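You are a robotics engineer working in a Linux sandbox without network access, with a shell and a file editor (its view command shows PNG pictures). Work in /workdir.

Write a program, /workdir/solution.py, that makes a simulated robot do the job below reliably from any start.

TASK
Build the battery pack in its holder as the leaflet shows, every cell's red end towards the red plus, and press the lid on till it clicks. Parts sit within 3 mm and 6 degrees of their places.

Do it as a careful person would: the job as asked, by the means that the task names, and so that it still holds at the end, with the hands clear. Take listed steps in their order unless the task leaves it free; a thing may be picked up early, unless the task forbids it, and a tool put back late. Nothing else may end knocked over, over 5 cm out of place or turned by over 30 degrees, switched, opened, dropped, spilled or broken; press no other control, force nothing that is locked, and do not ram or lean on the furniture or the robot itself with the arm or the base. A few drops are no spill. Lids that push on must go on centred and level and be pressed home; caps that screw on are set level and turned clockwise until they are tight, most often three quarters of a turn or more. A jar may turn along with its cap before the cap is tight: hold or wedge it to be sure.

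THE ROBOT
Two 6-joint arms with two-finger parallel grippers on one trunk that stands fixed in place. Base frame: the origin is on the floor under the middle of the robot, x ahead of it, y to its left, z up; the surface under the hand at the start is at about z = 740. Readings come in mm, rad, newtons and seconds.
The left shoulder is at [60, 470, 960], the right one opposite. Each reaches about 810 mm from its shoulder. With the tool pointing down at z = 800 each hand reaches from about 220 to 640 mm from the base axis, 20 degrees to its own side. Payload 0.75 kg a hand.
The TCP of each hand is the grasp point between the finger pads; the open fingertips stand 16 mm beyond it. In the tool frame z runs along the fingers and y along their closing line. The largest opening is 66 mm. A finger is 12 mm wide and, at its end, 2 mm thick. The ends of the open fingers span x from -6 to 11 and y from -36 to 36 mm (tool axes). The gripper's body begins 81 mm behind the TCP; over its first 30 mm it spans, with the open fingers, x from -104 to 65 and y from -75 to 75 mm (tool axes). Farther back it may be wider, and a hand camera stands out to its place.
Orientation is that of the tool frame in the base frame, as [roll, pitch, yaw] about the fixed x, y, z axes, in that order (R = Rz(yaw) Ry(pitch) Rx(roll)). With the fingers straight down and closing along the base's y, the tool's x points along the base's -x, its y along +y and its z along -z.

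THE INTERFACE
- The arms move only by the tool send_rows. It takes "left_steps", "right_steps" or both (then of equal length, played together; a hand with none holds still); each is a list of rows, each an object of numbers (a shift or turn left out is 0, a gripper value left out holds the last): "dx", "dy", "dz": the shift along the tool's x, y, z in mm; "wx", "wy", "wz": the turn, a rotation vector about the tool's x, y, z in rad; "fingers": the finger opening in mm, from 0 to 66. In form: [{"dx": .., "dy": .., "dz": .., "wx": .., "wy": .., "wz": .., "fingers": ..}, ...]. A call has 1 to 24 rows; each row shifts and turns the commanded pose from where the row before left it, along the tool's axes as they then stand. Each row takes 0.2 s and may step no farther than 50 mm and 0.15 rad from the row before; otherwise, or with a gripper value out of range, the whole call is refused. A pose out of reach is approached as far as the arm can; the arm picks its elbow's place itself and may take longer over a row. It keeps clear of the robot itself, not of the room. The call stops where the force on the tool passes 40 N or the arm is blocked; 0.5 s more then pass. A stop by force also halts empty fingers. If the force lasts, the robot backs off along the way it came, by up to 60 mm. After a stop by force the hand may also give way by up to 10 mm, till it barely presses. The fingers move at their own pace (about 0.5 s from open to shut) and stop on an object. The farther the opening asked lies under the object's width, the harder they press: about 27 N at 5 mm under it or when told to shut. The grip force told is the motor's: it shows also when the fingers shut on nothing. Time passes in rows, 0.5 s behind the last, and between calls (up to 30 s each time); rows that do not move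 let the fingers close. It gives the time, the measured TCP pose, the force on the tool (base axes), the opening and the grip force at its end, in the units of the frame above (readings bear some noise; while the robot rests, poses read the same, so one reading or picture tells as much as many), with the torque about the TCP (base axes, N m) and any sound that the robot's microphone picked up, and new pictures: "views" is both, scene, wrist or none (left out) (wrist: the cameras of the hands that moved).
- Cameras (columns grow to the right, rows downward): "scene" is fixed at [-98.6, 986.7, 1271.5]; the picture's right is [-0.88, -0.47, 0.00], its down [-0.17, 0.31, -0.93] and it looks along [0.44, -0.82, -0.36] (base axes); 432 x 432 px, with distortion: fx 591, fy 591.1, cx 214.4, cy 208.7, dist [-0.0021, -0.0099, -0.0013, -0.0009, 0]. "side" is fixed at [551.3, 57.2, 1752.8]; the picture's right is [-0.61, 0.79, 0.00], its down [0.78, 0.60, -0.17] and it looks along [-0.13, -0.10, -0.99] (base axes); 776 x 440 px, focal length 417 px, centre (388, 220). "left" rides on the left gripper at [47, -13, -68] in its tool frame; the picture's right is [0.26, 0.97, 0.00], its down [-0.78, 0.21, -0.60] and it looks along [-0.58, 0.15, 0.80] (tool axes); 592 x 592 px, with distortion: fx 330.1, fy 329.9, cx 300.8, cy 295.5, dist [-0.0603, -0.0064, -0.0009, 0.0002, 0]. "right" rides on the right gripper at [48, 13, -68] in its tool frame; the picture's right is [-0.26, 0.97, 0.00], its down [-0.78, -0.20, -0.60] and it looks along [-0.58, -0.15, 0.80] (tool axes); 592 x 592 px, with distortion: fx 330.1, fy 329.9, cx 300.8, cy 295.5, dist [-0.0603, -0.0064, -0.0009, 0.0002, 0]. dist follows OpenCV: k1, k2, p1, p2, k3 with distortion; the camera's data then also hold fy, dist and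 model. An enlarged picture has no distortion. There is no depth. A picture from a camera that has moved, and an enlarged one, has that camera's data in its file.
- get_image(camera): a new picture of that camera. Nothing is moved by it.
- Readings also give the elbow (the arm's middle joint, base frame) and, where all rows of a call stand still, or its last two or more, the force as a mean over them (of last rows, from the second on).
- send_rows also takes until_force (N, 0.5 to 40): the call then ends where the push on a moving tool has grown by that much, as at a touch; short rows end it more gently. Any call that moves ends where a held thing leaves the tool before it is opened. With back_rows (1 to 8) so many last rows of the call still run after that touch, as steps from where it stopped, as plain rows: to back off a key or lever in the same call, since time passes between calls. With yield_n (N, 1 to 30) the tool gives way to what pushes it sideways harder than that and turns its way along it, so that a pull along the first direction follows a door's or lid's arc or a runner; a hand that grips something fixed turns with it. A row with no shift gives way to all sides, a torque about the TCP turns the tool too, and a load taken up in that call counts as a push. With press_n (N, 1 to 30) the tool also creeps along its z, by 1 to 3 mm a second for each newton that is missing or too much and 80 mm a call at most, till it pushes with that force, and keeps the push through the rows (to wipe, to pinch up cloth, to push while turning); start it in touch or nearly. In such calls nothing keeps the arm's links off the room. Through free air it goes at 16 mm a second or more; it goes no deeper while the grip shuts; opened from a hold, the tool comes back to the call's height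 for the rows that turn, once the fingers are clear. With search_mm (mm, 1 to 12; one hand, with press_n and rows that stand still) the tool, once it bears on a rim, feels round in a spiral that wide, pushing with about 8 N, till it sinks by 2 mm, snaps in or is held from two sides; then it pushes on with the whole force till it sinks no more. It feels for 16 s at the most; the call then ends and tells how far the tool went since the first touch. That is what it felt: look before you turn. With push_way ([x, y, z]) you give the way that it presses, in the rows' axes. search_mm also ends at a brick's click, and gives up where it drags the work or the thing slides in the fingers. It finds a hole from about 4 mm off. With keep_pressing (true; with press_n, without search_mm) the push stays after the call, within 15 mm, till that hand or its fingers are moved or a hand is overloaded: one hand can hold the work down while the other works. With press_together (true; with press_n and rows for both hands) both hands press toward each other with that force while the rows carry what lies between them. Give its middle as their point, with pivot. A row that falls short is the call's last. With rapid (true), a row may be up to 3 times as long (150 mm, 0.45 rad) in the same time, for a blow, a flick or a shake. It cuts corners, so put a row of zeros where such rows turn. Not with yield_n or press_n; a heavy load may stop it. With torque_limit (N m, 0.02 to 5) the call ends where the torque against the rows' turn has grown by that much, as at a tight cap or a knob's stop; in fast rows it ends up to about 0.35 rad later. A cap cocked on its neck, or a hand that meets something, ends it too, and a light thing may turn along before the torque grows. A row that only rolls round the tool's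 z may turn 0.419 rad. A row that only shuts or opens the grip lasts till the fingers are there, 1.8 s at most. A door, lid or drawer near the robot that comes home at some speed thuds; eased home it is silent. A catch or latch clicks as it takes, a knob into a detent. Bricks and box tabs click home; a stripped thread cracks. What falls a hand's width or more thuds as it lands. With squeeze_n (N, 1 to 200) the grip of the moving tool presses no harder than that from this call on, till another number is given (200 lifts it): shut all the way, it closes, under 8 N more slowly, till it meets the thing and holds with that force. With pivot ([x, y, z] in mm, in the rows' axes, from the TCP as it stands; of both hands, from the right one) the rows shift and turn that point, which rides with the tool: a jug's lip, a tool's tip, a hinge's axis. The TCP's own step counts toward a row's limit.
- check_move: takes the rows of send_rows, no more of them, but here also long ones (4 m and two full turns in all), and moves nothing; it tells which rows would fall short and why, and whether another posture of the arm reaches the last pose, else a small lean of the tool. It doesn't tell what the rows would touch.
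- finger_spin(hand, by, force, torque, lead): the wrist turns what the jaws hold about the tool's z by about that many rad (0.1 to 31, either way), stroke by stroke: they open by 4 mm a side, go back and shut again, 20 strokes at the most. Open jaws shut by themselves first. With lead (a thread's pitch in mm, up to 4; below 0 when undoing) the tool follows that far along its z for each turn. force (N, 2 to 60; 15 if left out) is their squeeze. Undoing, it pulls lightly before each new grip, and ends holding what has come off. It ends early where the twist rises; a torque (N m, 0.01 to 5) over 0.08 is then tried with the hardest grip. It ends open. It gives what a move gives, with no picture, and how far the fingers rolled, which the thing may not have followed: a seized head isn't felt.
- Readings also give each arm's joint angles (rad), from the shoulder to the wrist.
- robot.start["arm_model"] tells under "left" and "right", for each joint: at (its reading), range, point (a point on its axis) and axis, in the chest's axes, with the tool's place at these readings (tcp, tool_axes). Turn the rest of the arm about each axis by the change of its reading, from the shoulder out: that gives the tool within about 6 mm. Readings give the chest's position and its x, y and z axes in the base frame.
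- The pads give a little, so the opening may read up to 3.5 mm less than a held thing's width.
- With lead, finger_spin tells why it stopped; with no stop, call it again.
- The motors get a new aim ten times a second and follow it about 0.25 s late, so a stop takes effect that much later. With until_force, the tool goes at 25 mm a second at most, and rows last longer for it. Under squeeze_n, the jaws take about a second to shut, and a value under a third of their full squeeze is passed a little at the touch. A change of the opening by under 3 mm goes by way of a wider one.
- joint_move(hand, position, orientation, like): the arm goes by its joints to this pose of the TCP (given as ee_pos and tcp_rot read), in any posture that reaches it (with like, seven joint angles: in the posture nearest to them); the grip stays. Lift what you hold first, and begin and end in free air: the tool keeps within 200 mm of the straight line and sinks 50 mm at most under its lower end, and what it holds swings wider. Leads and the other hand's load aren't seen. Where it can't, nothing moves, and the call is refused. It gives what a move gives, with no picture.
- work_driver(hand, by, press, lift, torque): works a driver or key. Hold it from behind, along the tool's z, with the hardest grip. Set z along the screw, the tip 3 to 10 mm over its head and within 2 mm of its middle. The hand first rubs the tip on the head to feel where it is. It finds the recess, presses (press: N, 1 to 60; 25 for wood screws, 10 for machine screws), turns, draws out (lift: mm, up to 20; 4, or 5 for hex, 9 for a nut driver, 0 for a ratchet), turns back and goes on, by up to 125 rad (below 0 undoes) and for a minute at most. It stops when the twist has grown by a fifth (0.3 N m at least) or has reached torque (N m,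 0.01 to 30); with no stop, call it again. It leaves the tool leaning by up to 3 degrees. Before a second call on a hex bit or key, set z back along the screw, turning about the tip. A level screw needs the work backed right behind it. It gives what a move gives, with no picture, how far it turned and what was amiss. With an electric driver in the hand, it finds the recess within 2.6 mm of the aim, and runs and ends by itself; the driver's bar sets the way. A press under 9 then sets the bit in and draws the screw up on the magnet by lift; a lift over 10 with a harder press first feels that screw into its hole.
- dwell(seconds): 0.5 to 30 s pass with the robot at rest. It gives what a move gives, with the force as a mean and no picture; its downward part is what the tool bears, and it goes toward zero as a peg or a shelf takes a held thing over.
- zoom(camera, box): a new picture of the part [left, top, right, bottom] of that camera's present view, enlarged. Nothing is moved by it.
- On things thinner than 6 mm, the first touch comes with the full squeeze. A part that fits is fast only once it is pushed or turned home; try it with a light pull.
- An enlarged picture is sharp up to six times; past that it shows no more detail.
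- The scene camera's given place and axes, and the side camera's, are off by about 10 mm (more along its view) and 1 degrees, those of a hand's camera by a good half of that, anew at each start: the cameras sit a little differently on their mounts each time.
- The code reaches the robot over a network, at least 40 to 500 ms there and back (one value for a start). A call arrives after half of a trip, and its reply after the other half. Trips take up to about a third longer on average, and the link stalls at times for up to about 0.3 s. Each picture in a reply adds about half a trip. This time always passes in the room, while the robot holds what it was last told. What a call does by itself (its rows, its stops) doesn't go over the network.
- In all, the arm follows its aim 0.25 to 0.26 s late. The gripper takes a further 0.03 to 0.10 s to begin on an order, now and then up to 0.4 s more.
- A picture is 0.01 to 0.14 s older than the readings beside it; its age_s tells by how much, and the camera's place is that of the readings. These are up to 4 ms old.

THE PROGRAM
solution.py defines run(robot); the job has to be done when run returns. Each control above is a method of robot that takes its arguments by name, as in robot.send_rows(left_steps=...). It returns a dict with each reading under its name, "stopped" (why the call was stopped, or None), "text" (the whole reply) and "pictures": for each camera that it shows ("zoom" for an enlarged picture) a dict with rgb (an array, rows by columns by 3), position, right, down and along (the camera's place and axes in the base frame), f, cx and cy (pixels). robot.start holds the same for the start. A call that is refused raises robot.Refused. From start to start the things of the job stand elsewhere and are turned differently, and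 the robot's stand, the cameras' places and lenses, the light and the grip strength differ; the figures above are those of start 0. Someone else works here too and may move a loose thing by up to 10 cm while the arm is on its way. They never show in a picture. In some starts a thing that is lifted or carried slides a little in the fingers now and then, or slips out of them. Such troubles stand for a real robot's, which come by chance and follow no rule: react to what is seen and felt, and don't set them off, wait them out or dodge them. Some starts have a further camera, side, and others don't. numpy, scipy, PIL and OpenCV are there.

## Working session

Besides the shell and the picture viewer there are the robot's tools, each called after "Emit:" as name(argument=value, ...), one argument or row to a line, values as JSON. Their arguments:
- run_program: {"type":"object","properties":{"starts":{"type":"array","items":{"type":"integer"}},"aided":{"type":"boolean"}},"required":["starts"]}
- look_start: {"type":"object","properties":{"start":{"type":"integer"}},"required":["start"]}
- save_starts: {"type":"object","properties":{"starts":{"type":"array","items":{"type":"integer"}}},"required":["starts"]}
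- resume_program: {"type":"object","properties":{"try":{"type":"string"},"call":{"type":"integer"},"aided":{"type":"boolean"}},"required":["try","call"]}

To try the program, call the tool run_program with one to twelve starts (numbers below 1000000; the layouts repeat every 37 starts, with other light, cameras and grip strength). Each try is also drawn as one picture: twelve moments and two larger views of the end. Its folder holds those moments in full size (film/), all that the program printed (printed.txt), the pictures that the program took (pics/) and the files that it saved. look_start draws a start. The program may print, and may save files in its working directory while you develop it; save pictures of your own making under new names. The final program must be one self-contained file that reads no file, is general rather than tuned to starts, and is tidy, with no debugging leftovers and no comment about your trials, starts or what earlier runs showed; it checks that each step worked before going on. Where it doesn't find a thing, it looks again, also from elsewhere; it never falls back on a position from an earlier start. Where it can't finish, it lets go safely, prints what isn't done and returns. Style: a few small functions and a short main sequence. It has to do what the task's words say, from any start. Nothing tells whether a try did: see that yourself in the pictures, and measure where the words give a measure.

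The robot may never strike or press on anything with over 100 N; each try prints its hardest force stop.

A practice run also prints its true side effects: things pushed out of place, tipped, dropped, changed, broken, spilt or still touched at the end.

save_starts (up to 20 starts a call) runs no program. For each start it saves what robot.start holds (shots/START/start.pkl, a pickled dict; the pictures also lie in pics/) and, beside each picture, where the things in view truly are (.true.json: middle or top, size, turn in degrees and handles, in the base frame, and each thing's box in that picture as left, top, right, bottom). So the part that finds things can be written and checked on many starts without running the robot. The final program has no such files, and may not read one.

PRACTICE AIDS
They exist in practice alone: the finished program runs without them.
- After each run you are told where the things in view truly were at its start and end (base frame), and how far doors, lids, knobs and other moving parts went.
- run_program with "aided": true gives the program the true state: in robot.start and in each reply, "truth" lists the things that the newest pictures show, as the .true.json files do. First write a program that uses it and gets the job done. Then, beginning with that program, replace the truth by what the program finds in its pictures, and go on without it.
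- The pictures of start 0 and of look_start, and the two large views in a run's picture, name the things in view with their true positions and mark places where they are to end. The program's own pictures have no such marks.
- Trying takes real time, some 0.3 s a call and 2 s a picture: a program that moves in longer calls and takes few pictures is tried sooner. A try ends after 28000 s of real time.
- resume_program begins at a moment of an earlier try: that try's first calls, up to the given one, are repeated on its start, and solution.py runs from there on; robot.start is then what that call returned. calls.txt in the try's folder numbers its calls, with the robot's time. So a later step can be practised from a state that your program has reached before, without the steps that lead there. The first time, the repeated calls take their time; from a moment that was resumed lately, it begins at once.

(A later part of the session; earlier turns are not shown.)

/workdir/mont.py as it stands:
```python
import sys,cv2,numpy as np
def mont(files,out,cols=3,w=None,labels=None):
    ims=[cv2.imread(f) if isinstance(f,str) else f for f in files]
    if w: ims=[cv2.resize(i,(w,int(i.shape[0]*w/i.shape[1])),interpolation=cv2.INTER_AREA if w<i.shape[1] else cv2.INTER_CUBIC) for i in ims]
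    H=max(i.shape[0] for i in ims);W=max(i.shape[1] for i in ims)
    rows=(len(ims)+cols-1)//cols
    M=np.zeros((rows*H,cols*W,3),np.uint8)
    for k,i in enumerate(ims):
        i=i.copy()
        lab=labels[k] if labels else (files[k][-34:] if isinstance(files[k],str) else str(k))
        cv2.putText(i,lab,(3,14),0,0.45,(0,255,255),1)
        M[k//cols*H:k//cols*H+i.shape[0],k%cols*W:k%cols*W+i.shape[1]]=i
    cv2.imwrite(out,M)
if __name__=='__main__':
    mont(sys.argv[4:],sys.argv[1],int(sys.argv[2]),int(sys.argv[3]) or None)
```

```bash
cd /workdir && cat src/d_world.py src/e_kin.py src/f_arm.py src/f_world.py
```

```text
# ---------------------------------------------------------------- the filter

def spread_of(x, y, z, roll, pitch, yaw):
    """A covariance from deviations in mm and degrees."""
    return np.diag([x, y, z, roll * DEG, pitch * DEG, yaw * DEG]) ** 2


SHAPE_DOUBT = spread_of(.15, .15, .15, .08, .08, .08)


class Filter:
    """A Kalman filter over the small errors of all frames, six numbers for each."""

    def __init__(self):
        self.frames, self.spread = [], np.zeros((0, 0))

    def add(self, frame):
        self.frames.append(frame)
        self.spread = np.pad(self.spread, (0, 6))
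        return slice(len(self.spread) - 6, len(self.spread))

    def link(self, camera, thing):
        """How the errors move a thing, in its own axes, as a camera sees it."""
        return adjoint(inverse(thing.place())) @ (thing.motion() - camera.motion())

    def doubt(self, camera, thing):
        link = self.link(camera, thing)
        return link @ self.spread @ link.T

    def learn(self, camera, thing, sighting):
        soften = np.linalg.inv(np.eye(6) + sighting.firmness @ SHAPE_DOUBT)
        firmness, drive = soften @ sighting.firmness, soften @ sighting.drive
        done = np.zeros(len(self.spread))
        for _ in range(3):
            link = self.link(camera, thing)
            miss = between(sighting.place, inverse(camera.place()) @ thing.place()) - link @ done
            shared = self.spread @ link.T
            gain = shared @ np.linalg.inv(np.eye(6) + firmness @ link @ shared)
            change = gain @ (drive - firmness @ miss) - done
            for frame in self.frames:
                frame.adjust(change[frame.slot])
            done += change
        self.spread -= gain @ firmness @ shared.T
        self.spread = (self.spread + self.spread.T) / 2


class Frame:
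    """A pose that rides on another frame, or on the ground where it has no parent."""

    def __init__(self, errors, parent=None, local=None, spread=0.0):
        self.errors, self.slot = errors, errors.add(self)
        self.put(parent, local, spread)

    def put(self, parent, local, spread):
        self.parent, self.local = parent, np.eye(4) if local is None else local
        self.errors.spread[self.slot] = self.errors.spread[:, self.slot] = 0
        self.loosen(spread)

    def loosen(self, spread):
        self.errors.spread[self.slot, self.slot] += spread

    def fade(self, keep, spread):
        """Forgets all but a share of an error that wanders about zero."""
        self.local = nudge(keep * between(np.eye(4), self.local))
        self.errors.spread[self.slot] *= keep
        self.errors.spread[:, self.slot] *= keep
        self.loosen((1 - keep ** 2) * spread)

    def adjust(self, twist):
        self.local = self.local @ nudge(twist)

    def place(self):
        return self.parent.place() @ self.local if self.parent else self.local

    def motion(self):
        """The twist, in base axes, that each error of the filter gives this frame."""
        motion = self.parent.motion() if self.parent else np.zeros((6, len(self.errors.spread)))
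        motion[:, self.slot] = adjoint(self.place())
        return motion


class Thing(Frame):
    def __init__(self, errors, kind):
        super().__init__(errors)
        self.kind, self.shape = kind, SHAPES[kind]
        self.known = self.lost = self.seated = False

    def lose(self):
        """Keeps no more than the place where the thing was last."""
        log("LOST", self.kind, fmt(self.place()))  # dev
        self.put(None, self.place(), 0)
        self.known, self.lost, self.seated = False, True, False

    def distance(self, points):
        """How far points are from the thing, as seen from above."""
        local = carry(inverse(self.place()), points)
        return length((local - local.clip(self.shape.low, self.shape.high))[..., :2])

# ---------------------------------------------------------------- the arms' build

SIDES = {"left": -1, "right": 1}
UPPER, FORE, HAND = np.array([59.5, 0, 300]), 300.0, 199.7
LOWEST = np.array([-1.6, -1.6, .56, -2.7, .25, -2.95])
HIGHEST = np.array([1.6, 1.15, 2.8, 2.7, 2.1, 2.95])


def shoulder(side):
    return np.array([60, -470.0 * side, 960])


def chain(side, joints):
    """The tool's pose, and each joint's twist in base axes."""
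    turn, place, twists = np.eye(3), shoulder(side), []
    links = (0 * UPPER, UPPER, (0, 0, FORE), 0 * UPPER, 0 * UPPER, (0, 0, HAND))
    for angle, axis, link in zip(joints, (2, 1, 1, 2, 1, 2), links):
        sense = side if axis == 2 else 1
        twists.append((place, sense * turn[:, axis]))
        turn = turn @ spin(axis, sense * angle)
        place = place + turn @ link
    points, axes = np.array(twists).transpose(1, 0, 2)
    return rigid(turn, place), np.c_[np.cross(points, axes), axes].T


def joints_for(side, tools):
    """Joint angles, elbow up, for tool poses; the elbow is past its limit where they are too far."""
    wrist = tools[..., :3, 3] - HAND * tools[..., :3, 2] - shoulder(side)
    upper, kink = length(UPPER), np.arctan2(UPPER[0], UPPER[2])
    bend = np.arccos(np.clip((length(wrist) ** 2 - upper ** 2 - FORE ** 2) / (2 * upper * FORE), -1, .96))
    swing = np.arctan2(wrist[..., 1], wrist[..., 0])
    lift = (np.arctan2(length(wrist[..., :2]), wrist[..., 2]) - kink
            - np.arctan2(FORE * np.sin(bend), upper + FORE * np.cos(bend)))
    rest = np.swapaxes(spin(2, swing) @ spin(1, lift + bend + kink), -1, -2) @ tools[..., :3, :3]
    return np.stack([side * swing, lift, bend + kink,
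                     side * np.arctan2(rest[..., 1, 2], rest[..., 0, 2]),
                     np.arccos(np.clip(rest[..., 2, 2], -1, 1)),
                     side * np.arctan2(rest[..., 2, 1], -rest[..., 2, 0])], -1)


def read_tool(reply, name):
    return rigid(Rotation.from_euler("xyz", reply[name + "_tcp_rot"]).as_matrix(), reply[name + "_ee_pos"])


def read_camera(data):
    axes = Rotation.from_matrix(np.array([data["right"], data["down"], data["along"]]).T)
    return rigid(axes.as_matrix(), data["position"])


class Joints(Frame):
    """The chain of an arm; its six errors are the offsets of the joint readings."""

    def __init__(self, errors, side, tool):
        super().__init__(errors, spread=.04 ** 2 * np.eye(6))
        self.side, self.read, self.offset = side, joints_for(side, tool), np.zeros(6)

    def adjust(self, twist):
        self.offset = self.offset + twist

    def place(self):
        return chain(self.side, self.read + self.offset)[0]

    def motion(self):
        motion = np.zeros((6, len(self.errors.spread)))
        motion[:, self.slot] = chain(self.side, self.read + self.offset)[1]
        return motion

# ---------------------------------------------------------------- moving an arm

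SAG = np.array([1, 1.024, 1, 1, 1, 1])
CREEP = np.array([.04, .016, .14, .02, .08, .01])
NUDGES = rigid(np.broadcast_to(np.eye(3), (15 * 15 * 25, 3, 3)), np.mgrid[-7:8, -7:8, -20:5].reshape(3, -1).T)
WEIGHTS = np.array([1, 1, .4, 50, 50, 40])
PLAY = spread_of(.4, .4, .4, .12, .12, .12)
BULK = np.array([[-104, 0, -94], [70, 0, -85], [0, 75, -90], [0, -75, -90], [0, 0, -HAND]])
TRUNK = 200
ROW = ("dx", "dy", "dz", "wx", "wy", "wz")


def slack(joints):
    """How far friction keeps each joint from its aim."""
    return 1e-3 * np.array([3.1, 14.2 + 12.6 * joints[1], 8.7, 2.8, 5.2, 4.2])


class Arm:
    """An arm with soft joints, which stick within some slack of their aim and creep from there."""

    def __init__(self, world, robot, name):
        self.world, self.robot, self.name, self.side = world, robot, name, SIDES[name]
        tool = read_tool(robot.start, name)
        self.mount = inverse(tool) @ read_camera(robot.start["pictures"][name])
        self.joints = Joints(world.errors, self.side, tool)
        self.tool = Frame(world.errors, self.joints, spread=PLAY)
        self.camera = Frame(world.errors, self.tool, self.mount, spread_of(4, 4, 7, .4, .4, .4))
        self.aim, self.held, self.parked = self.joints.read, None, False
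        self.note(robot.start)

    def note(self, reply):
        self.stands_at(read_tool(reply, self.name))
        self.reply, self.opening = reply, reply[self.name + "_opening"]
        self.tool.shape = hand_shape(round(self.opening, 1))

    def stands_at(self, tool):
        read = joints_for(self.side, tool)
        self.tool.fade(np.exp(-length(read - self.joints.read) / .8), PLAY)
        self.joints.read = read

    def solve(self, tools):
        """The joint readings at which the tool truly has these poses."""
        return joints_for(self.side, tools @ inverse(self.tool.local)) - self.joints.offset

    def strain(self, tools):
        """A cost that grows near the joints' limits and near the trunk, and is endless past them."""
        joints = self.solve(tools)
        trunk = length(carry(tools, BULK)[..., :2]).min(-1, keepdims=True) - TRUNK
        spare = np.concatenate([np.minimum(joints - LOWEST, HIGHEST - joints), trunk / 60], -1)
        return np.where(spare.min(-1) > 0, (1 - spare / .5).clip(0) ** 2 @ (2, 2, 3, 1, 2, 1, 4), np.inf)

    def rows(self, aim):
        for count in itertools.count(1):
            poses = [chain(self.side, joints)[0] for joints in np.linspace(self.aim, aim, count + 1)]
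            steps = np.array([between(*pair) for pair in itertools.pairwise(poses)])
            if length(steps[:, :3]).max() < 45 and length(steps[:, 3:]).max() < .14:
                self.aim = aim
                return [dict(zip(ROW, step)) for step in steps.round(6).tolist()]

    def send(self, rows, **options):
        """Plays rows, and tells whether they ran to their end."""
        for first in range(0, len(rows), 24):
            self.note(self.robot.send_rows(**{self.name + "_steps": rows[first:first + 24]}, **options))
            if self.reply["stopped"]:
                self.aim = self.joints.read
                return False
        return True

    def follow(self, path, free=True):
        """Leads the joints through readings, each aim set beyond them by the slack."""
        rows, last = [], self.joints.read
        start = last  # dev
        for joints in path:
            way = np.sign(joints - last) * (abs(joints - last) > 1.5e-3)
            taut, aim = (np.where(way, (at + way * slack(at)) / SAG, self.aim) for at in (last, joints))
            if abs(taut - self.aim).max() > .008 and abs(joints - last).max() < .08:
                rows += self.rows(taut)
            rows += self.rows(aim)
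            last = np.where(way, joints, last)
        ended = self.send(rows)
        log_move(self, start, last, "F", way < 0, way != 0, free)  # dev
        if ended and free:
            miss = (self.joints.read - last) * abs(way)
            self.aim = self.aim + miss - .4 * miss.clip(-.015, .015)
        return ended

    def glide(self, *goals, free=True):
        """Goes straight from pose to pose."""
        poses = []
        for start, goal in itertools.pairwise((self.tool.place(), *goals)):
            twist = between(start, goal)
            count = int(max(length(twist[:3]), 100 * length(twist[3:])) / 6) + 1
            poses += [start @ nudge(twist * share) for share in np.linspace(0, 1, count + 1)[1:]]
        return self.follow(self.solve(np.array(poses)), free)

    def lift(self, height):
        """Goes straight up; the first stretch may still be in touch with something."""
        start = self.tool.place()
        self.glide(raised(start, 14), free=False)
        self.glide(raised(start, height))

    def shift(self, frame, goal, free=True):
        """Takes a frame on the tool to a pose close by. The aim does not turn, which would jolt the arm."""
        start, room = self.joints.read, slack(self.joints.read)
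        effect = adjoint(inverse(frame.place())) @ self.joints.motion()[:, self.joints.slot] * WEIGHTS[:, None]
        aims = joints_for(self.side, NUDGES @ chain(self.side, self.aim)[0])
        pulls = aims * SAG - start
        moves = pulls - (1 - CREEP) * pulls.clip(-room, room)
        unsure = .11 * (pulls.clip(-room, room) - (self.aim * SAG - start).clip(-room, room))
        misses = moves @ effect.T - between(frame.place(), goal) * WEIGHTS
        best = (length(misses) ** 2 + unsure ** 2 @ (effect ** 2).sum(0)).argmin()
        ended = self.send(self.rows(aims[best]))
        log_move(self, start, start + moves[best], "S", moves[best] < 0, abs(pulls[best]) > room, free, between(goal, frame.place())[:3])  # dev
        if ended and free:
            self.aim = self.aim + np.where(abs(pulls[best]) > room, .7, .3) * (self.joints.read - start - moves[best])

    def square(self, frame, goal, tolerance):
        """Comes down on a pose anew till a frame on the tool is turned like it, to within an angle."""
        for _ in range(4):
            log("square", between(frame.place(), goal) / [1, 1, 1, DEG, DEG, DEG])  # dev
            miss = between(frame.place(), goal)
            if length(miss[3:] * (.3, .5, 1)) < tolerance and length(miss[:3]) < 6:
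                return
            tool = goal @ inverse(frame.place()) @ self.tool.place()
            self.glide(raised(tool, 7), tool)

    def approach(self, frame, goal, tolerance):
        """Lets a frame on the tool down to a pose in short steps; gives how far off it ends sideways."""
        for _ in range(7):
            miss = frame.place()[:3, 3] - goal[:3, 3]
            if miss[2] < 1.2 and (length(miss[:2]) < tolerance or miss[2] < -1.2):
                break
            self.shift(frame, raised(goal, max(0, miss[2] - 3)))
        return length((frame.place() - goal)[:2, 3])

    def points(self):
        points = hand_points(self.opening)
        if self.held:
            points = np.r_[points, carry(self.held.local, self.held.shape.corners)]
        return points

    def route(self, goal):
        """Tool poses that lead up, over and down to a pose."""
        start, end = self.joints.read, self.solve(goal)
        route = np.linspace(start, end, int(abs(end - start).max() / .09) + 2) + self.joints.offset
        tools = np.array([chain(self.side, joints)[0] for joints in route]) @ self.tool.local
        lifts = maximum_filter1d((55 - self.world.headroom(carry(tools, self.points())).min(1)).clip(0), 3)
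        poses = [raised(tools[0], lift) for lift in np.arange(20, lifts[0], 20)]
        poses += [raised(tool, lift) for tool, lift in zip(tools, lifts)]
        return np.array(poses + [raised(goal, lift) for lift in np.arange(0, lifts[-1], 20)[::-1]])

    def travel(self, goal):
        self.parked = False
        for _ in range(4):
            ended = self.follow(self.solve(self.route(goal)))
            if self.held:
                self.check_hold()
            if ended and length(between(self.tool.place(), goal)[:3]) < 15:
                return
        raise Trouble("an arm is held up")

    def park(self):
        if not self.parked:
            self.travel(pose(290, -400 * self.side, 1000, .3 * self.side) @ DOWN)
            self.parked = True

    def fingers(self, opening):
        if not self.send([{"fingers": float(opening)}]):
            self.send([{"fingers": float(opening)}])

    def grasp(self, thing):
        """Shuts the fingers, which turn a part square to their pads and centre it."""
        self.fingers(0)
        local = inverse(self.tool.place()) @ thing.place()
        across = np.array([0, np.sign(local[1, 1]), 0])
        along = local[:3, 0] * (1, 0, 1) / length(local[::2, 0])
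        turn = np.c_[along, across, np.cross(along, across)]
        pinched = carry(inverse(local), TIP) * (1, 0, 1) + (0, GRIPS[thing.kind].middle, 0)
        thing.put(self.tool, rigid(turn, TIP * (1, 0, 1) - turn @ pinched), spread_of(.7, .3, .6, 1.5, 1.5, .7))
        self.held = thing
        log("grasp", thing.kind, self.opening, fmt(inverse(thing.local) @ DOWN), "was", fmt(inverse(local) @ DOWN))  # dev

    def check_hold(self):
        if self.opening < GRIPS[self.held.kind].width / 2:
            thing, self.held = self.held, None
            thing.lose()
            raise Setback(f"the {thing.kind} is not in the hand")

# ---------------------------------------------------------------- the table

class World:
    """The things of the job, the two arms, and the room that is left between them."""

    def __init__(self, robot):
        self.errors = Filter()
        kinds = ["holder", "shell", "lid", "board", "connector", "cutout"] + 4 * ["plate"] + 9 * ["cell"]
        self.things = [Thing(self.errors, kind) for kind in kinds]
        self.holder, self.shell, self.lid = self.things[:3]
        self.holder.put(None, pose(500, 0, TABLE, -90 * DEG), spread_of(100, 100, .3, .03, .03, 20))
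        for thing in self.things[1:]:
            thing.local = self.holder.local @ pose(yaw=90 * DEG * (thing.kind == "plate"))
        self.arms = [Arm(self, robot, name) for name in SIDES]
        self.stands, self.bare = [], []

    def known(self):
        return [thing for thing in self.things if thing.known]

    def use(self, arm):
        for other in self.arms:
            if other is not arm:
                other.park()
        return arm

    def headroom(self, points):
        """Heights over the table, over the leaflet behind the holder or the boxes beyond the tray.

        The leaflet is taken to stand close, but behind any spot where the table was seen to be bare.
        """
        back = inverse(self.holder.place())
        along, across, height = np.moveaxis(carry(back, points.reshape(-1, 3)), -1, 0)
        front = 100
        for spot in carry(back, np.reshape(self.bare, (-1, 3))):
            front = np.maximum(front, min(spot[1], 135) + 30 - .2 * abs(along - spot[0]))
        leaflet = np.minimum(1.6 * (across - front), 8 * (along + 160)).clip(0, 280)
        boxes = (5 * (along - 390)).clip(0, 80)
        return (height - np.maximum(leaflet, boxes)).reshape(points.shape[:-1])

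    def clearance(self, points, ignored):
        """How far points are from the known things, up to 10 mm."""
        flat = points.reshape(-1, 3)
        x, y, z = flat.T.astype("f4", order="C")
        gaps = np.full(len(flat), 10.0)
        for thing in self.known():
            if thing not in ignored:
                corners = carry(thing.place(), thing.shape.corners).astype("f4")
                low, high = corners.min(0) - 10, corners.max(0) + 10
                near = np.flatnonzero((z < high[2]) & (x > low[0]) & (x < high[0]) & (y > low[1]) & (y < high[1]))
                local = carry(inverse(thing.place()), flat[near]).T
                for faces in thing.shape.faces:
                    gaps[near] = np.minimum(gaps[near], (faces[:, :3] @ local + faces[:, 3:]).max(0))
        return gaps.reshape(points.shape[:-1])

    def vacant(self, place, margin):
        """Whether a thing may lie here: on the table, and not inside another."""
        middle = place[:3, 3]
        on_table = carry(inverse(self.holder.place()), middle)[1] > -250 and self.headroom(middle) > -60
        return on_table and min(thing.distance(middle) for thing in self.known()) > margin
```

```bash
cd /workdir && cat src/g_look.py src/h_plan.py
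```

```text
# ---------------------------------------------------------------- looking

REST = {"shell": 0, "lid": 0, "board": 15, "plate": 15, "cell": 15, "connector": 9, "cutout": 8.5}
SURE = {"holder": .45, "shell": .45, "lid": .6, "plate": .8, "board": .6, "cell": .55, "connector": .7, "cutout": .8}
ANYWHERE = spread_of(30, 30, 0, 0, 0, 20)


class View:
    """What a hand's camera shows while its arm stands still."""

    def __init__(self, arm):
        data = arm.robot.get_image(camera=arm.name)["pictures"][arm.name]
        arm.stands_at(read_camera(data) @ inverse(arm.mount))
        self.arm, self.world, self.camera, self.picture = arm, arm.world, arm.camera, Picture(data)
        log_view(self)  # dev

    def seen(self, place):
        return inverse(self.camera.place()) @ place

    def covers(self, thing):
        others = [other for other in self.world.known() + [self.arm.tool] if other is not thing]
        return [(other.shape, self.seen(other.place()), 1.0) for other in others]

    def match(self, thing, slack=0.0):
        spread = self.world.errors.doubt(self.camera, thing) + slack
        return Sighting(self.picture, thing.shape, self.seen(thing.place()), spread, self.covers(thing))

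    def track(self, thing, least, slack=None):
        """Refines the place of a thing, which may have shifted by a slack; tells if it is there."""
        best = self.match(thing)
        if slack is not None:
            shifted = self.match(thing, slack)
            if shifted.support > max(least, best.support + .05):
                log("shifted", best.support, shifted.support)  # dev
                thing.loosen(slack)
                best = shifted
        log_sight(self, thing, best, best.support > least)  # dev
        if best.support > least:
            self.world.errors.learn(self.camera, thing, best)
        return best.support > least

    def candidates(self, thing, centre, reach, count, upright):
        """Sightings of things of one kind near a point, the best first."""
        shape, covers, found = thing.shape, self.covers(thing), []
        motion = self.camera.motion()
        for hit in patches(self.picture, self.camera.place(), shape.patch, centre, reach, covers, count):
            tries = []
            nearest = np.pi * (np.cos(heading(hit) - heading(thing.place())) < 0)
            for turn in (0, np.pi) if shape.marks else (nearest,):
                place = self.seen(hit @ pose(yaw=turn))
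                ray = inverse(place)[:3, 3] / length(place[:3, 3])
                unseen = block_diag(np.outer(ray, ray), 1, 1, 0) @ adjoint(inverse(hit @ pose(yaw=turn))) @ motion
                spread = unseen @ self.world.errors.spread @ unseen.T + upright
                spread += spread_of(3 + shape.patch[0] / 25, 2 + shape.patch[0] / 50, 0, 0, 0, 2 + 130 / shape.patch[0])
                sighting = Sighting(self.picture, shape, place, spread, covers)
                sighting.way = right_way_round(self.picture, shape, sighting.place) if shape.marks else 1
                tries.append(sighting)
            found.append(max(tries, key=lambda sighting: sighting.support + .3 * sighting.way))
        return sorted(found, key=lambda sighting: -sighting.support)

    def find(self, kind, centre, reach=270):
        """Gives a place to each unknown thing of a kind that this picture shows."""
        wanted = [thing for thing in self.world.things if thing.kind == kind and not thing.known]
        unsure = any(thing.lost for thing in wanted) and REST[kind] == 15
        upright = spread_of(0, 0, 4 if unsure else .7, .5, .5, 0)
        middle = np.r_[centre[:2], TABLE + REST[kind] - 4 * unsure]
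        for sighting in self.candidates(wanted[0], middle, reach, len(wanted) + 2, upright) if wanted else []:
            place = self.camera.place() @ sighting.place
            plain = sighting.support > SURE[kind] and sighting.way > .3
            plain = plain and self.world.vacant(place, 15 if kind == "plate" else 5)
            log_sight(self, wanted[0] if wanted else kind, sighting, plain)  # dev
            if wanted and plain:
                thing = wanted.pop(0)
                thing.put(None, pose(*place[:2, 3], middle[2], heading(place)), ANYWHERE + upright)
                self.world.errors.learn(self.camera, thing, sighting)
                thing.known = True
                if kind in ("connector", "cutout", "cell") and not thing.lost:
                    self.world.bare.append(thing.place()[:3, 3])


VIEW_TURNS = np.array([spin(2, yaw * DEG) @ spin(0, roll * DEG) @ spin(1, pitch * DEG) @ DOWN[:3, :3]
                       for yaw in range(0, 360, 20) for roll in (-30, -15, 0, 15, 30)
                       for pitch in (-30, -15, 0, 15, 30, 45)])


def viewpoints(arm, point, distance):
    """Tool poses that have a point above the fingers in the picture, with a cost for each."""
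    ray = arm.mount[:3, :3] @ (0, -.37, .93)
    tools = rigid(VIEW_TURNS, point - VIEW_TURNS @ (arm.mount[:3, 3] + distance * ray))
    cost = arm.strain(tools) + 8 * (1 + (VIEW_TURNS @ ray)[:, 2])
    cost[arm.world.headroom(carry(tools, arm.points())).min(1) < 50] = np.inf
    return tools, cost


def look_at(world, point, distance, arms):
    """Takes the arm that has the easiest view of a point there."""
    choices = []
    for arm in arms:
        tools, cost = viewpoints(arm, point, distance)
        cost += .3 * length(arm.solve(tools) - arm.joints.read) + .5 * arm.parked
        choices.append((cost.min(), arm, tools[cost.argmin()]))
    cost, arm, tool = min(choices, key=lambda choice: choice[0])
    if cost == np.inf:
        return None
    world.use(arm).travel(tool)
    return View(arm)


def meet_fingers(arm):
    """Finds where the camera sits on the hand, from the fingers' outlines at two openings."""
    pictures = []
    for opening in (42, 66):
        arm.fingers(opening)
        pictures.append((View(arm).picture, arm.tool.shape))
    spread = adjoint(arm.mount) @ spread_of(2, 2, 3, .4, .4, .4) @ adjoint(arm.mount).T
    fits = []
    for shift in itertools.product(range(-9, 10, 6), range(-9, 10, 6), range(-14, 15, 7)):
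        first = Sighting(*pictures[1], inverse(arm.mount @ pose(*shift)), spread, [])
        fits.append((first, Sighting(*pictures[0], first.place, spread / 50, [])))
    best = max(fits, key=lambda pair: pair[0].support + pair[1].support)
    log("fingers", [g.support for g in best], between(arm.mount, inverse(best[0].place)) / [1, 1, 1, DEG, DEG, DEG])  # dev
    if best[0].support + best[1].support < 1.4:
        return False
    for sighting in best:
        arm.world.errors.learn(arm.camera, arm.tool, sighting)
    return True


def meet_holder(world, arm):
    """Finds fingers and holder with an arm whose errors are not known yet."""
    holder, fingers_known = world.holder, False
    for shift in ((0, 0), (0, 80), (0, -80), (60, 0), (-60, 0)):
        centre = holder.place()[:3, 3] + (*shift, 0)
        view = look_at(world, centre, 330, [arm])
        fingers_known = fingers_known or view and meet_fingers(arm)
        if view and fingers_known:
            for sighting in view.candidates(holder, centre, 200, 2, spread_of(0, 0, .3, .1, .1, 0))[:1]:
                log_sight(view, holder, sighting, sighting.support > SURE["holder"])  # dev
                if sighting.support > SURE["holder"] and sighting.way > 0:
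                    world.errors.learn(arm.camera, holder, sighting)
                    holder.known = True
                    return
    raise Trouble("the holder was not found")


def calibrate(world, arm):
    """Learns an arm's errors from its fingers and from the holder, seen from many sides."""
    meet_holder(world, arm)
    visited, seen = [arm.joints.read], 0
    for distance in (300, 260, 230, 280, 220, 250, 300, 300):
        tools, cost = viewpoints(arm, world.holder.place()[:3, 3], distance)
        apart = length((arm.solve(tools)[:, None] - visited) * (1, 1, 1, 1, 1.5, .5)).min(1)
        arm.travel(tools[(cost - 2.5 * apart.clip(None, .6 * len(visited))).argmin()])
        seen += View(arm).track(world.holder, .4)
        visited.append(arm.joints.read)
        if seen == 6:
            return
    if seen < 4:
        raise Trouble("the arms could not be calibrated")


SPOTS = ((-140, 0), (-30, 250), (-190, 250), (170, 240), (90, 40), (110, 380), (-110, 370), (260, 290),
         (-20, -270), (-130, -270), (60, -270), (-170, 120), (60, 150), (-170, -130))


def survey(world, kinds):
    """Looks where things were last, and then all over the table, till those of these kinds are known."""
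    spots = [(*thing.place()[:2, 3], TABLE) for thing in world.things if thing.kind in kinds and thing.lost]
    usual = [world.holder.place()[:3, 3] + (*spot, 0) for spot in SPOTS]
    for spot, distance in [(np.array(spot), 260) for spot in spots] + [(spot, far) for far in (320, 250) for spot in usual]:
        missing = [kind for kind in kinds if any(thing.kind == kind and not thing.known for thing in world.things)]
        if not missing:
            return
        view = look_at(world, spot, distance, world.arms)
        for kind in missing if view else []:
            if world.shell.known or kind == "shell":
                view.find(kind, spot)

# ---------------------------------------------------------------- planning

class Grips:
    """The ways to hold a kind of part, as tool poses in its axes with a cost for each.

    The fingers close across a width about the line y = middle and reach down
    to a height, up to a shift along the part. The hand may lean by the pitch of
    a grip, and may roll about a pivot height: the part then turns with the pads.
    """

    def __init__(self, kind, width, low, shift, roll, pivot, middle=0.0):
        self.width, self.middle, self.spare = width, middle, 4 if kind == "cell" else 9
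        poses, costs = [], []
        for face, pitch, share in itertools.product((0, np.pi), np.arange(-49, 57, 7) * DEG, np.linspace(-1, 1, 5)):
            tool = pose(share * shift, 0, low + 5.1 * abs(np.sin(pitch)), pitch=pitch) @ DOWN @ pose(*-TIP)
            end = carry(inverse(tool), SHAPES[kind].high * (-1, 0, 1))
            unseen = end[0] > 47 + .05 * (end[2] + 68) or end[0] < 14
            poses.append(pose(y=middle, yaw=face) @ tool)
            costs.append((pitch / DEG - 10) ** 2 / 800 + share ** 2 + unseen)
        self.poses, self.costs = np.array(poses), np.array(costs)
        shares = np.array([0, -.5, .5, -1, 1])
        rises = width / 2 * abs(np.sin(shares * roll * DEG)) * (kind != "cell")
        self.rolls = np.array([pose(0, middle, pivot + rise, roll=share * roll * DEG) @ pose(0, -middle, -pivot)
                               for share, rise in zip(shares, rises)])
        self.roll_costs = 3 * shares ** 2


GRIPS = {"shell": Grips("shell", 24.5, 4.5, 20, 8, 8, -LANE / 2), "lid": Grips("lid", 13.8, 19, 50, 12, 22),
         "plate": Grips("plate", 2, 2.3, 18, 6, -5), "board": Grips("board", 3, 1.3, 42, 8, -5),
         "connector": Grips("connector", 18, 2.3, 6, 20, -6), "cutout": Grips("cutout", 10, 2.3, 2, 20, -6),
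         "cell": Grips("cell", 18.2, -5, 16, 16, 0)}
RELAY = 5.0


def endings(kind):
    """The poses about its seat in which a part may be let go, and a cost for each."""
    rolls = list(zip(GRIPS[kind].rolls, GRIPS[kind].roll_costs))[:1 if kind in ("shell", "lid") else None]
    turns = (0, np.pi) if kind in ("connector", "cutout") else (0,)
    drops = (5.5, 7.5, 9.5) if kind == "cell" else (0,)
    ways = [(pose(z=drop, yaw=turn) @ roll, cost + .4 * (drop - drops[0]))
            for roll, cost in rolls for turn in turns for drop in drops]
    return tuple(np.array(column) for column in zip(*ways))


def ease(arm, places, grips, opening, ignored):
    """The cost of holding a part at each of some places with each of some grips."""
    tools = places[:, None] @ grips
    costs = arm.strain(tools) + .2 * arm.strain(raised(tools, 35))
    reached = costs < np.inf
    points = carry(tools[reached], hand_points(opening))
    things, table = arm.world.clearance(points, ignored), arm.world.headroom(points)
    fingers = np.minimum(things, table)[:, :FINGER_POINTS]
    body = np.minimum(things - 8, table - 18)[:, FINGER_POINTS:] / 2
    gaps = np.minimum(fingers.min(1), body.min(1))
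    costs[reached] += np.where(gaps > -3, 3 * (1 - gaps).clip(0) ** 2, np.inf)
    return costs


def stopovers(world, loose):
    """Poses in front of the holder where one of some like parts can be put down, and a cost for each."""
    shape, front = loose[0].shape, world.holder.place()[0, 3]
    places = np.array([pose(front - back, y, TABLE - shape.low[2], yaw * DEG) for back in (110, 135, 160)
                       for y in range(-75, 76, 25) for yaw in range(0, 360, 20)])
    line = carry(places, np.linspace((shape.low[0], 0, 0), (shape.high[0], 0, 0), 7))
    gaps = [other.distance(line) for other in world.known() if [other] != loose]
    gaps += [length((line - stand)[..., :2]) - 45 for stand in world.stands] + [250 - (front - line[..., 0])]
    room = np.min(gaps, (0, 2)) - shape.high[1]
    return places, ((28 - room) / 8).clip(0) ** 2


def plan(world, loose, seat, relay):
    """The best (cost, part, arm, grip, direct) to bring one of some like parts to a seat.

    Also gives, for each stopover, the cost of going on from there.
    """
    kind = loose[0].kind
    grips, ways = GRIPS[kind], []
    stops, crowding = stopovers(world, loose)
    ends, end_costs = endings(kind)
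    setting = {arm: (ease(arm, seat @ ends, grips.poses, grips.width + grips.spare, loose).T + end_costs).min(1)
               for arm in world.arms}
    resting = {arm: ease(arm, stops, grips.poses, grips.width + 10, loose) + grips.costs for arm in world.arms}
    onward = crowding + np.min([resting[arm] + setting[arm] for arm in world.arms], (0, 2))
    for arm, thing in itertools.product(world.arms, loose):
        taking = ease(arm, thing.place() @ grips.rolls, grips.poses, grips.width + 8, [thing]).T + grips.roll_costs
        by_table = relay + (resting[arm].T + onward).min(1)
        for direct, rest in ((True, setting[arm] + grips.costs), (False, by_table)):
            total = taking + rest[:, None]
            grip, roll = np.unravel_index(total.argmin(), total.shape)
            ways.append((total.min(), thing, arm, grips.rolls[roll] @ grips.poses[grip], direct))
    return *min(ways, key=lambda way: way[0]), (stops, onward)
```

```bash
cd /workdir && cat src/i_hands.py devlog.py
```

```text
# ---------------------------------------------------------------- taking and putting

MOVED = spread_of(6, 4, 2, .5, .5, 4)
JOLTED = spread_of(1.5, 1.5, 1, 3, 3, 2)
SLID = spread_of(3, .3, 3, 1, 6, 1)
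DEPTH = {"shell": 6.1, "plate": 10, "board": 8, "connector": 10, "cutout": 8, "cell": 18, "lid": 5.5}
OFFSETS = ((0, 0), (0, 0), (1, 0), (-1, 0), (0, .9), (0, -.9), (1.6, .6), (-1.6, -.6))


def hover(arm, thing, grip):
    """Brings the open hand over its grip on a part, and sees exactly where that part is."""
    arm.world.use(arm).travel(raised(thing.place() @ grip, 35))
    arm.fingers(66)
    thing.loosen(spread_of(.7, .7, .5, .1, .1, .5))
    if not View(arm).track(thing, .75 * SURE[thing.kind], MOVED):
        thing.lose()
        raise Setback(f"the {thing.kind} is no longer where it was")


def reach(arm, goal, opening):
    arm.fingers(opening)
    arm.glide(raised(goal, 9))
    arm.square(arm.tool, raised(goal, 9), DEG)
    arm.approach(arm.tool, raised(goal, 2.5), 1.5)
    arm.approach(arm.tool, goal, 1.5)


def take(arm, thing, grip):
    """Looks at a part from close by, grips it and lifts it."""
    hover(arm, thing, grip)
    reach(arm, thing.place() @ grip, GRIPS[thing.kind].width + 10)
    if thing.parent is None and thing.place()[2, 3] > TABLE + 12:
        arm.world.stands.append(thing.place()[:3, 3])
    arm.grasp(thing)
    arm.lift(34)
    watch(arm)


def see_pack(view):
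    world = view.world
    world.shell.loosen(spread_of(.2, .2, 0, 0, 0, .05))
    for thing in world.known():
        if thing.seated or thing is world.holder:
            view.track(thing, .35)


def watch(arm):
    """Checks that the part is still in the hand, and refines where it and the pack are."""
    arm.check_hold()
    view = View(arm)
    see_pack(view)
    arm.held.loosen(SLID / 200)
    view.track(arm.held, .4, SLID)


def release(arm, base, rest, opening):
    """Lets go, and tells whether the part then is at a pose on a base."""
    thing, arm.held = arm.held, None
    arm.fingers(opening)
    thing.put(base, rest, JOLTED / 4)
    arm.lift(34)
    arm.fingers(66)
    view = View(arm)
    see_pack(view)
    if not view.track(thing, .7 * SURE[thing.kind], JOLTED):
        thing.lose()
        return False
    miss = between(rest, thing.local)
    log("rest", thing.kind, thing.known, miss / [1, 1, 1, DEG, DEG, DEG])  # dev
    return length(miss[:3]) < 2.5 and length(miss[4:]) < 5 * DEG


def easiest(arm, places, costs):
    """Which of some poses the held part is best brought to; None if the hand reaches none."""
    thing, grips = arm.held, GRIPS[arm.held.kind]
    costs = costs + ease(arm, places, inverse(thing.local)[None], grips.width + grips.spare, [thing])[:, 0]
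    log("easiest", costs.min(), fmt(places[costs.argmin()]))  # dev
    return costs.argmin() if costs.min() < np.inf else None


def set_down(arm, places, costs):
    """Stands the held part on the table."""
    thing, holder = arm.held, arm.world.holder
    choice = easiest(arm, places, costs.clip(None, 100))
    if choice is None:
        raise Trouble(f"there is no place for the {thing.kind}")
    place = places[choice]
    arm.travel(raised(place, 22) @ inverse(thing.local))
    watch(arm)
    arm.glide(raised(place, 9) @ inverse(thing.local))
    arm.square(thing, raised(place, 9), .6 * DEG)
    place = pose(*(thing.place() - place)[:2, 3]) @ place
    arm.approach(thing, raised(place, 1.5), np.inf)
    arm.shift(thing, raised(thing.place(), place[2, 3] - thing.place()[2, 3] - .2), free=False)
    log("table", between(place, thing.place()) / [1, 1, 1, DEG, DEG, DEG])  # dev
    release(arm, holder, inverse(holder.place()) @ pose(*(thing.place() - place)[:2, 3]) @ place, 66)


def enter(arm, rim, depth):
    """Lines the held part up over the rim of its opening and lets it down; tells whether it went in."""
    thing = arm.held
    arm.square(thing, raised(rim, 11), .4 / thing.shape.high[0])
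    arm.approach(thing, raised(rim, 4.5), 1.5)
    aside = arm.approach(thing, raised(rim, 1.8), .6)
    log("above", between(rim, thing.place()) / [1, 1, 1, DEG, DEG, DEG])  # dev
    if aside > 1:
        return False
    arm.shift(thing, raised(rim, -4), free=False)
    for _ in range(2):
        inside = rim[2, 3] - thing.place()[2, 3]
        if 1.5 < inside < depth - 1.7:
            arm.shift(thing, raised(thing.place(), max(inside - depth + .7, -5)), free=False)
    log("down", depth, between(rim, thing.place()) / [1, 1, 1, DEG, DEG, DEG])  # dev
    return rim[2, 3] - thing.place()[2, 3] > depth / 2


def insert(arm, base, seat):
    """Puts the held part into its seat on a base; gives the pose that it will rest in, or None."""
    thing = arm.held
    ends, costs = endings(thing.kind)
    choice = easiest(arm, base.place() @ seat @ ends, costs)
    if choice is None:
        return None
    end = ends[choice]
    depth = DEPTH[thing.kind] - end[2, 3] * (thing.kind == "cell")

    def rim(offset=(0, 0)):
        return raised(base.place() @ seat @ pose(*offset) @ end, depth)

    aside = -70 * (thing.kind in ("shell", "lid"))
    arm.travel(pose(x=aside, z=22) @ rim() @ inverse(thing.local))
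    watch(arm)
    for offset in OFFSETS:
        arm.glide(*(raised(rim(offset), height) @ inverse(thing.local) for height in (20, 11)))
        watch(arm)
        if enter(arm, rim(offset), depth):
            return seat @ pose(yaw=np.pi * (end[0, 0] < 0))
        arm.lift(20)
    return None


def press(arm):
    """Presses the held lid down, harder and harder, till it clicks."""
    down = (arm.tool.place()[:3, :3].T @ (0, 0, -1)).tolist()
    for force in (6, 12, 20, 30):
        arm.send(16 * [{"dz": 0}], press_n=force, push_way=down)
        log("press", force, fmt(inverse(arm.world.shell.place()) @ arm.held.place()), arm.reply[arm.name + "_force"], arm.reply[arm.name + "_moment"], 1e3 * (arm.joints.read - arm.aim), arm.opening)  # dev
        if "click" in arm.reply["text"]:
            return True
    return False


def draw_nearer(world, lid):
    """Hooks the bar of a lid that lies too far for a grip, and draws it towards the robot."""
    away = pose(yaw=np.pi * (lid.place()[0, 1] < 0))
    hooks = away @ np.array([pose(x, 26, LID_TOP + 2.5 + 5.1 * np.sin(lean * DEG), yaw * DEG, lean * DEG)
                             @ pose(yaw=face) @ DOWN @ pose(*-TIP) for x in (-50, -25, 0, 25, 50)
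                             for yaw in range(-120, -59, 15) for lean in range(14, 50, 7) for face in (0, np.pi)])
    arm = world.arms[int(lid.place()[1, 3] < 0)]
    costs = ease(arm, lid.place()[None], hooks, 0, [])[0]
    if costs.min() == np.inf:
        raise Trouble("the lid is out of reach")
    log("HOOK", costs.min(), fmt(lid.place()), fmt(hooks[costs.argmin()] @ DOWN))  # dev
    hover(arm, lid, hooks[costs.argmin()])
    reach(arm, lid.place() @ hooks[costs.argmin()], 0)
    pulled = pose(*(lid.place() @ away)[:3, 1] * -38) @ arm.tool.place()
    arm.glide(pulled, pose(*(lid.place() @ away)[:3, 1] * 6) @ raised(pulled, 4), free=False)
    arm.lift(34)
    arm.fingers(66)
    lid.lose()


def install(world, kind, base, seat):
    """Brings a part of a kind to its seat, by way of the table where one grip does not do."""
    relay = RELAY
    for _ in range(8):
        survey(world, [kind])
        loose = [thing for thing in world.known() if thing.kind == kind and not thing.seated]
        loose = [thing for thing in loose if thing.parent] or loose
        if not loose:
            break
        cost, thing, arm, grip, direct, stops = plan(world, loose, base.place() @ seat, relay)
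        log("PLAN", kind, cost, arm.name, "at", fmt(thing.place()), "grip", fmt(grip @ DOWN), "direct", direct)  # dev
        try:
            if cost > 25 and kind == "lid":
                draw_nearer(world, thing)
                continue
            if cost == np.inf:
                break
            take(arm, thing, grip)
            rest = insert(arm, base, seat) if direct else None
            if rest is None:
                set_down(arm, *stops)
                relay *= 3
                continue
            clicked = kind != "lid" or press(arm)
            if release(arm, base, rest, GRIPS[kind].width + GRIPS[kind].spare) and clicked:
                thing.seated = True
                return
            if kind == "lid":  # dev
                break  # dev
        except Setback as setback:
            print("Trying again:", setback)
            arm.fingers(66)
    raise Trouble(f"a {kind} could not be put in")


def seats(world):
    """(kind, base, pose on that base) in the order of the leaflet."""
    shell = world.shell
    yield "shell", world.holder, pose(z=BASE)
    for bay in (-1.5, -.5, .5, 1.5):
        yield "plate", shell, pose(bay * (PITCH - .2), -LANE / 2, 11.5, 90 * DEG)
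    yield "board", shell, pose(-40.2, 33.45, 11.5)
    yield "connector", shell, pose(46.3, 33.4, 11.5)
    yield "cutout", shell, pose(88.45, 33.4, 11)
    for lane, bay in itertools.product((.5, -.5, -1.5), range(3)):
        tops = sorted(carry(thing.local, np.array([0, 0, 9]))[0] for thing in world.things if thing.kind == "plate")
        middle = np.clip((tops[bay] + tops[bay + 1]) / 2, (bay - 1) * PITCH - 1, (bay - 1) * PITCH + 1)
        yield "cell", shell, pose(middle, lane * LANE, 11.6)
    yield "lid", shell, pose(z=7)

# ---------------------------------------------------------------- dev only
import pickle, time, os, traceback, sys
np.set_printoptions(precision=2, suppress=True, linewidth=200)
class Dev: calls = 0; t = 0.0; out = None; truth = {}; views = []; t0 = time.time(); base = 0
def log(*a):
    if Dev.out is None: Dev.out = open("log.txt", "a")
    print(f"[{Dev.calls}]", *[round(x, 2) if isinstance(x, float) else x for x in a], file=Dev.out, flush=True)
def fmt(P):
    r = Rotation.from_matrix(P[:3, :3]).as_euler("xyz") / DEG
    return "(%.1f %.1f %.1f | %.1f %.1f %.1f)" % (*P[:3, 3], *r)
def log_move(arm, start, goal, tag, way, moving, free, miss=""):
    r = arm.reply; I = lambda v: " ".join("%d" % round(1e3 * x) for x in v)
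    log(" " + tag, arm.name[0], "t%.0f" % r["t"], "miss", I(arm.joints.read - goal), "| lag", I(arm.joints.read - arm.aim), "| F", np.round(r[arm.name + "_force"]), "step", I(goal - start), miss)
    with open("moves.pkl", "ab") as f:
        pickle.dump(dict(n=Dev.calls, arm=arm.name, tag=tag, way=way, moving=moving, free=free, start=start, goal=goal, read=arm.joints.read, aim=arm.aim, t=r["t"], F=r[arm.name + "_force"], M=r[arm.name + "_moment"], held=arm.held and arm.held.kind), f)
def log_view(view):
    view.n = Dev.calls
    cv2.imwrite(f"v{view.n}.png", Dev.last["rgb"][..., ::-1]); pickle.dump({k: v for k, v in Dev.last.items() if k != "rgb"}, open(f"v{view.n}.pkl", "wb"))
    log("view", view.arm.name, "tool", fmt(view.arm.tool.place()), "open", view.arm.opening)
def log_sight(view, thing, g, ok):
    kind = thing if isinstance(thing, str) else getattr(thing, "kind", "hand")
    P = view.camera.place() @ g.place
    d = between(thing.place(), P) / [1, 1, 1, DEG, DEG, DEG] if getattr(thing, "known", kind == "hand") else ""
    log("  see" if ok else "  NOT", kind, "%.2f/%.0f" % (g.support, g.amount), "way %.1f" % getattr(g, "way", 9), fmt(P), d)
    L = []
    if hasattr(g, "strokes"):
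        k = g.strokes; sh = k.slopes @ g.twist; t, w = k.pull(sh, .8)
        L = np.c_[k.middle + k.inward * sh[:, None], k.span, w].astype("f2")
    with open("sights.pkl", "ab") as f:
        pickle.dump(dict(n=view.n, arm=view.arm.name, kind=kind, ok=ok, lines=L, place=g.place, args=getattr(g, "args", None), camera=view.camera.place(), tool=view.seen(view.arm.tool.place()), opening=view.arm.opening, read=view.arm.joints.read), f)
_init = Sighting.__init__
def _sighting(self, picture, shape, place, spread, covers):
    names = {id(s): k for k, s in SHAPES.items()}
    self.args = (place, spread, [(names.get(id(s), "hand"), p.astype("f4"), m) for s, p, m in covers])
    _init(self, picture, shape, place, spread, covers)
Sighting.__init__ = _sighting
class Spy:
    def __init__(s, robot): s.__dict__.update(robot=robot, start=robot.start, Refused=robot.Refused)
    def __getattr__(s, name):
        def call(**kw):
            r = getattr(s.robot, name)(**kw); Dev.calls += 1
            if name == "get_image": Dev.last = r["pictures"][kw["camera"]]
            extra = [l for l in r["text"].split("\n") if l and not l.startswith(("t:", "left_", "right_", "chest", "left joints", "right joints", "truth"))]
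            if name == "send_rows" and ("press_n" in kw or r["stopped"]): extra = extra or ["-"]
            if extra and name != "get_image": log("TEXT", extra)
            for t in r.get("truth", []) if isinstance(r.get("truth"), list) else r.get("truth", {}).get("things", []): Dev.truth[(t["name"], Dev.calls)] = t
            return r
        return call
def checkpoint(world, tag):
    robots = [a.robot for a in world.arms]
    state = dict(spread=world.errors.spread, frames=[], arms=[], tag=tag, world={k: v for k, v in world.__dict__.items() if k not in ("errors", "things", "holder", "shell", "lid", "arms")})
    F = world.errors.frames
    for f in F:
        state["frames"].append({k: (F.index(v) if k == "parent" and v else v) for k, v in f.__dict__.items() if k not in ("errors", "shape", "slot")})
    for a in world.arms:
        state["arms"].append(dict(aim=a.aim, parked=a.parked, mount=a.mount, held=F.index(a.held) if a.held else None))
    pickle.dump(state, open(f"ck{Dev.calls}.pkl", "wb")); log("CHECKPOINT", tag, "real", round(time.time() - Dev.t0), "cpu", round(time.process_time()))
def restore(robot, path):
    state = pickle.load(open(path, "rb")) if isinstance(path, str) else path
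    for n in SIDES:
        if n not in robot.start["pictures"]: robot.start["pictures"][n] = dict(position=np.zeros(3), right=[1, 0, 0], down=[0, 1, 0], along=[0, 0, 1])
    world = World(robot); F = world.errors.frames; world.errors.spread = state["spread"]; world.__dict__.update(state["world"])
    for f, d in zip(F, state["frames"]):
        f.__dict__.update(d); f.parent = None if d["parent"] is None else F[d["parent"]]
    for a, d in zip(world.arms, state["arms"]):
        a.__dict__.update(d); a.held = None if d["held"] is None else F[d["held"]]
    return world
def report(world):
    for a in world.arms: log(a.name, "offset", (1e3 * a.joints.offset).round(), "sd", (1e3 * np.sqrt(np.diag(world.errors.spread)[a.joints.slot])).round(1), "mount", between(a.mount, a.camera.local) / [1, 1, 1, DEG, DEG, DEG], "sd", np.sqrt(np.diag(world.errors.spread)[a.camera.slot]) / [1, 1, 1, DEG, DEG, DEG])
    for t in world.things: log(t.kind, t.known, t.seated, fmt(t.place()), fmt(inverse(world.shell.place()) @ t.place()) if t.seated else "")
```

```bash
cd /workdir && ls runs | tail -12; for s in 0 1 4 6 11 20 28 33; do echo "== $s"; grep -E "CHECKPOINT|Trouble" runs/020_start$s/log.txt | awk '{printf "%s:%s ", $1, $3}'; echo; done; cat show.py
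```

```text
018_start33
018_start6
019_start0
019_start4
020_start0
020_start1
020_start11
020_start20
020_start28
020_start33
020_start4
020_start6
== 0
[72]:surveyed [164]:shell [266]:plate [295]:plate [389]:plate [521]:plate raise:{kind} <run_path>.Trouble::board 
== 1
[84]:surveyed raise:{kind} <run_path>.Trouble::shell 
== 4
[69]:surveyed [102]:shell [134]:plate [170]:plate [199]:plate [273]:plate [307]:board raise:{kind} <run_path>.Trouble::connector 
== 6
[98]:surveyed [127]:shell [160]:plate [209]:plate [248]:plate [330]:plate [363]:board [407]:connector [457]:cutout [516]:cell raise:{kind} <run_path>.Trouble::cell 
== 11
[97]:surveyed [129]:shell [162]:plate [188]:plate [275]:plate [353]:plate raise:is <run_path>.Trouble::is 
== 20
[80]:surveyed raise:{kind} <run_path>.Trouble::shell 
== 28
[80]:surveyed [120]:shell [152]:plate [181]:plate [245]:plate [305]:plate [338]:board [407]:connector [640]:cutout [670]:cell [717]:cell [747]:cell [775]:cell [812]:cell [839]:cell [869]:cell [897]:cell [925]:cell raise:{kind} <run_path>.Trouble::lid 
== 33
[76]:surveyed [109]:shell [141]:plate [206]:plate [263]:plate [322]:plate [407]:board [469]:connector [511]:cutout [552]:cell [583]:cell [612]:cell [652]:cell raise:{kind} <run_path>.Trouble::cell 
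# show.py run n[:kind] ... -> overlays
import sys,pickle,glob,json,cv2,numpy as np
from mont import mont
def sights(run):
    S=[];f=open(f'/workdir/runs/{run}/sights.pkl','rb')
    while True:
        try:S.append(pickle.load(f))
        except EOFError:return S
def picfile(run,n,arm=None): return f'/workdir/runs/{run}/v{n}.png'
def overlay(run,S,n,kinds=None,s=2,gain=1.3,pad=30,lines=True,allof=False):
    G=[g for g in S if g['n']==n];im=cv2.imread(picfile(run,n))
    im=cv2.resize(np.clip(im*float(gain),0,255).astype('u1'),None,fx=s,fy=s,interpolation=cv2.INTER_CUBIC);B=[]
    for g in G:
        if kinds and g['kind'] not in kinds: continue
        if not kinds and not g['ok'] and not allof: continue
        for x,y,a,b,w in np.array(g['lines'],float):
            p,q=[((np.array([x+e*a,y+e*b])+.5)*s-.5)*8 for e in(-.3,.3)];B.append(p/8)
            if lines: cv2.line(im,tuple(int(v) for v in p),tuple(int(v) for v in q),(0,255,0) if w>.5 else (0,255,255) if w>.2 else (0,0,255),1,cv2.LINE_AA,3)
    if kinds and B:
        lo=np.maximum(np.min(B,0)-pad*s,0).astype(int);hi=(np.max(B,0)+pad*s).astype(int);im=im[lo[1]:hi[1],lo[0]:hi[0]]
    return im
if __name__=='__main__':
    A=[];Lb=[];run=None;opt=dict(s=1.,gain=1.3,pad=30,cols=3,w=0,lines=1)
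    for a in sys.argv[1:]:
        if '=' in a: k,v=a.split('=');opt[k]=float(v);continue
        if 'start' in a: run=a;S=sights(run);continue
        n,*k=a.split(':');A.append(overlay(run,S,int(n),k,opt['s'],opt['gain'],opt['pad'],opt['lines'],True));Lb.append(run+' '+a)
    mont(A,'/workdir/tmp/m.png',min(len(A),int(opt['cols'])),int(opt['w']) or None,Lb)
```

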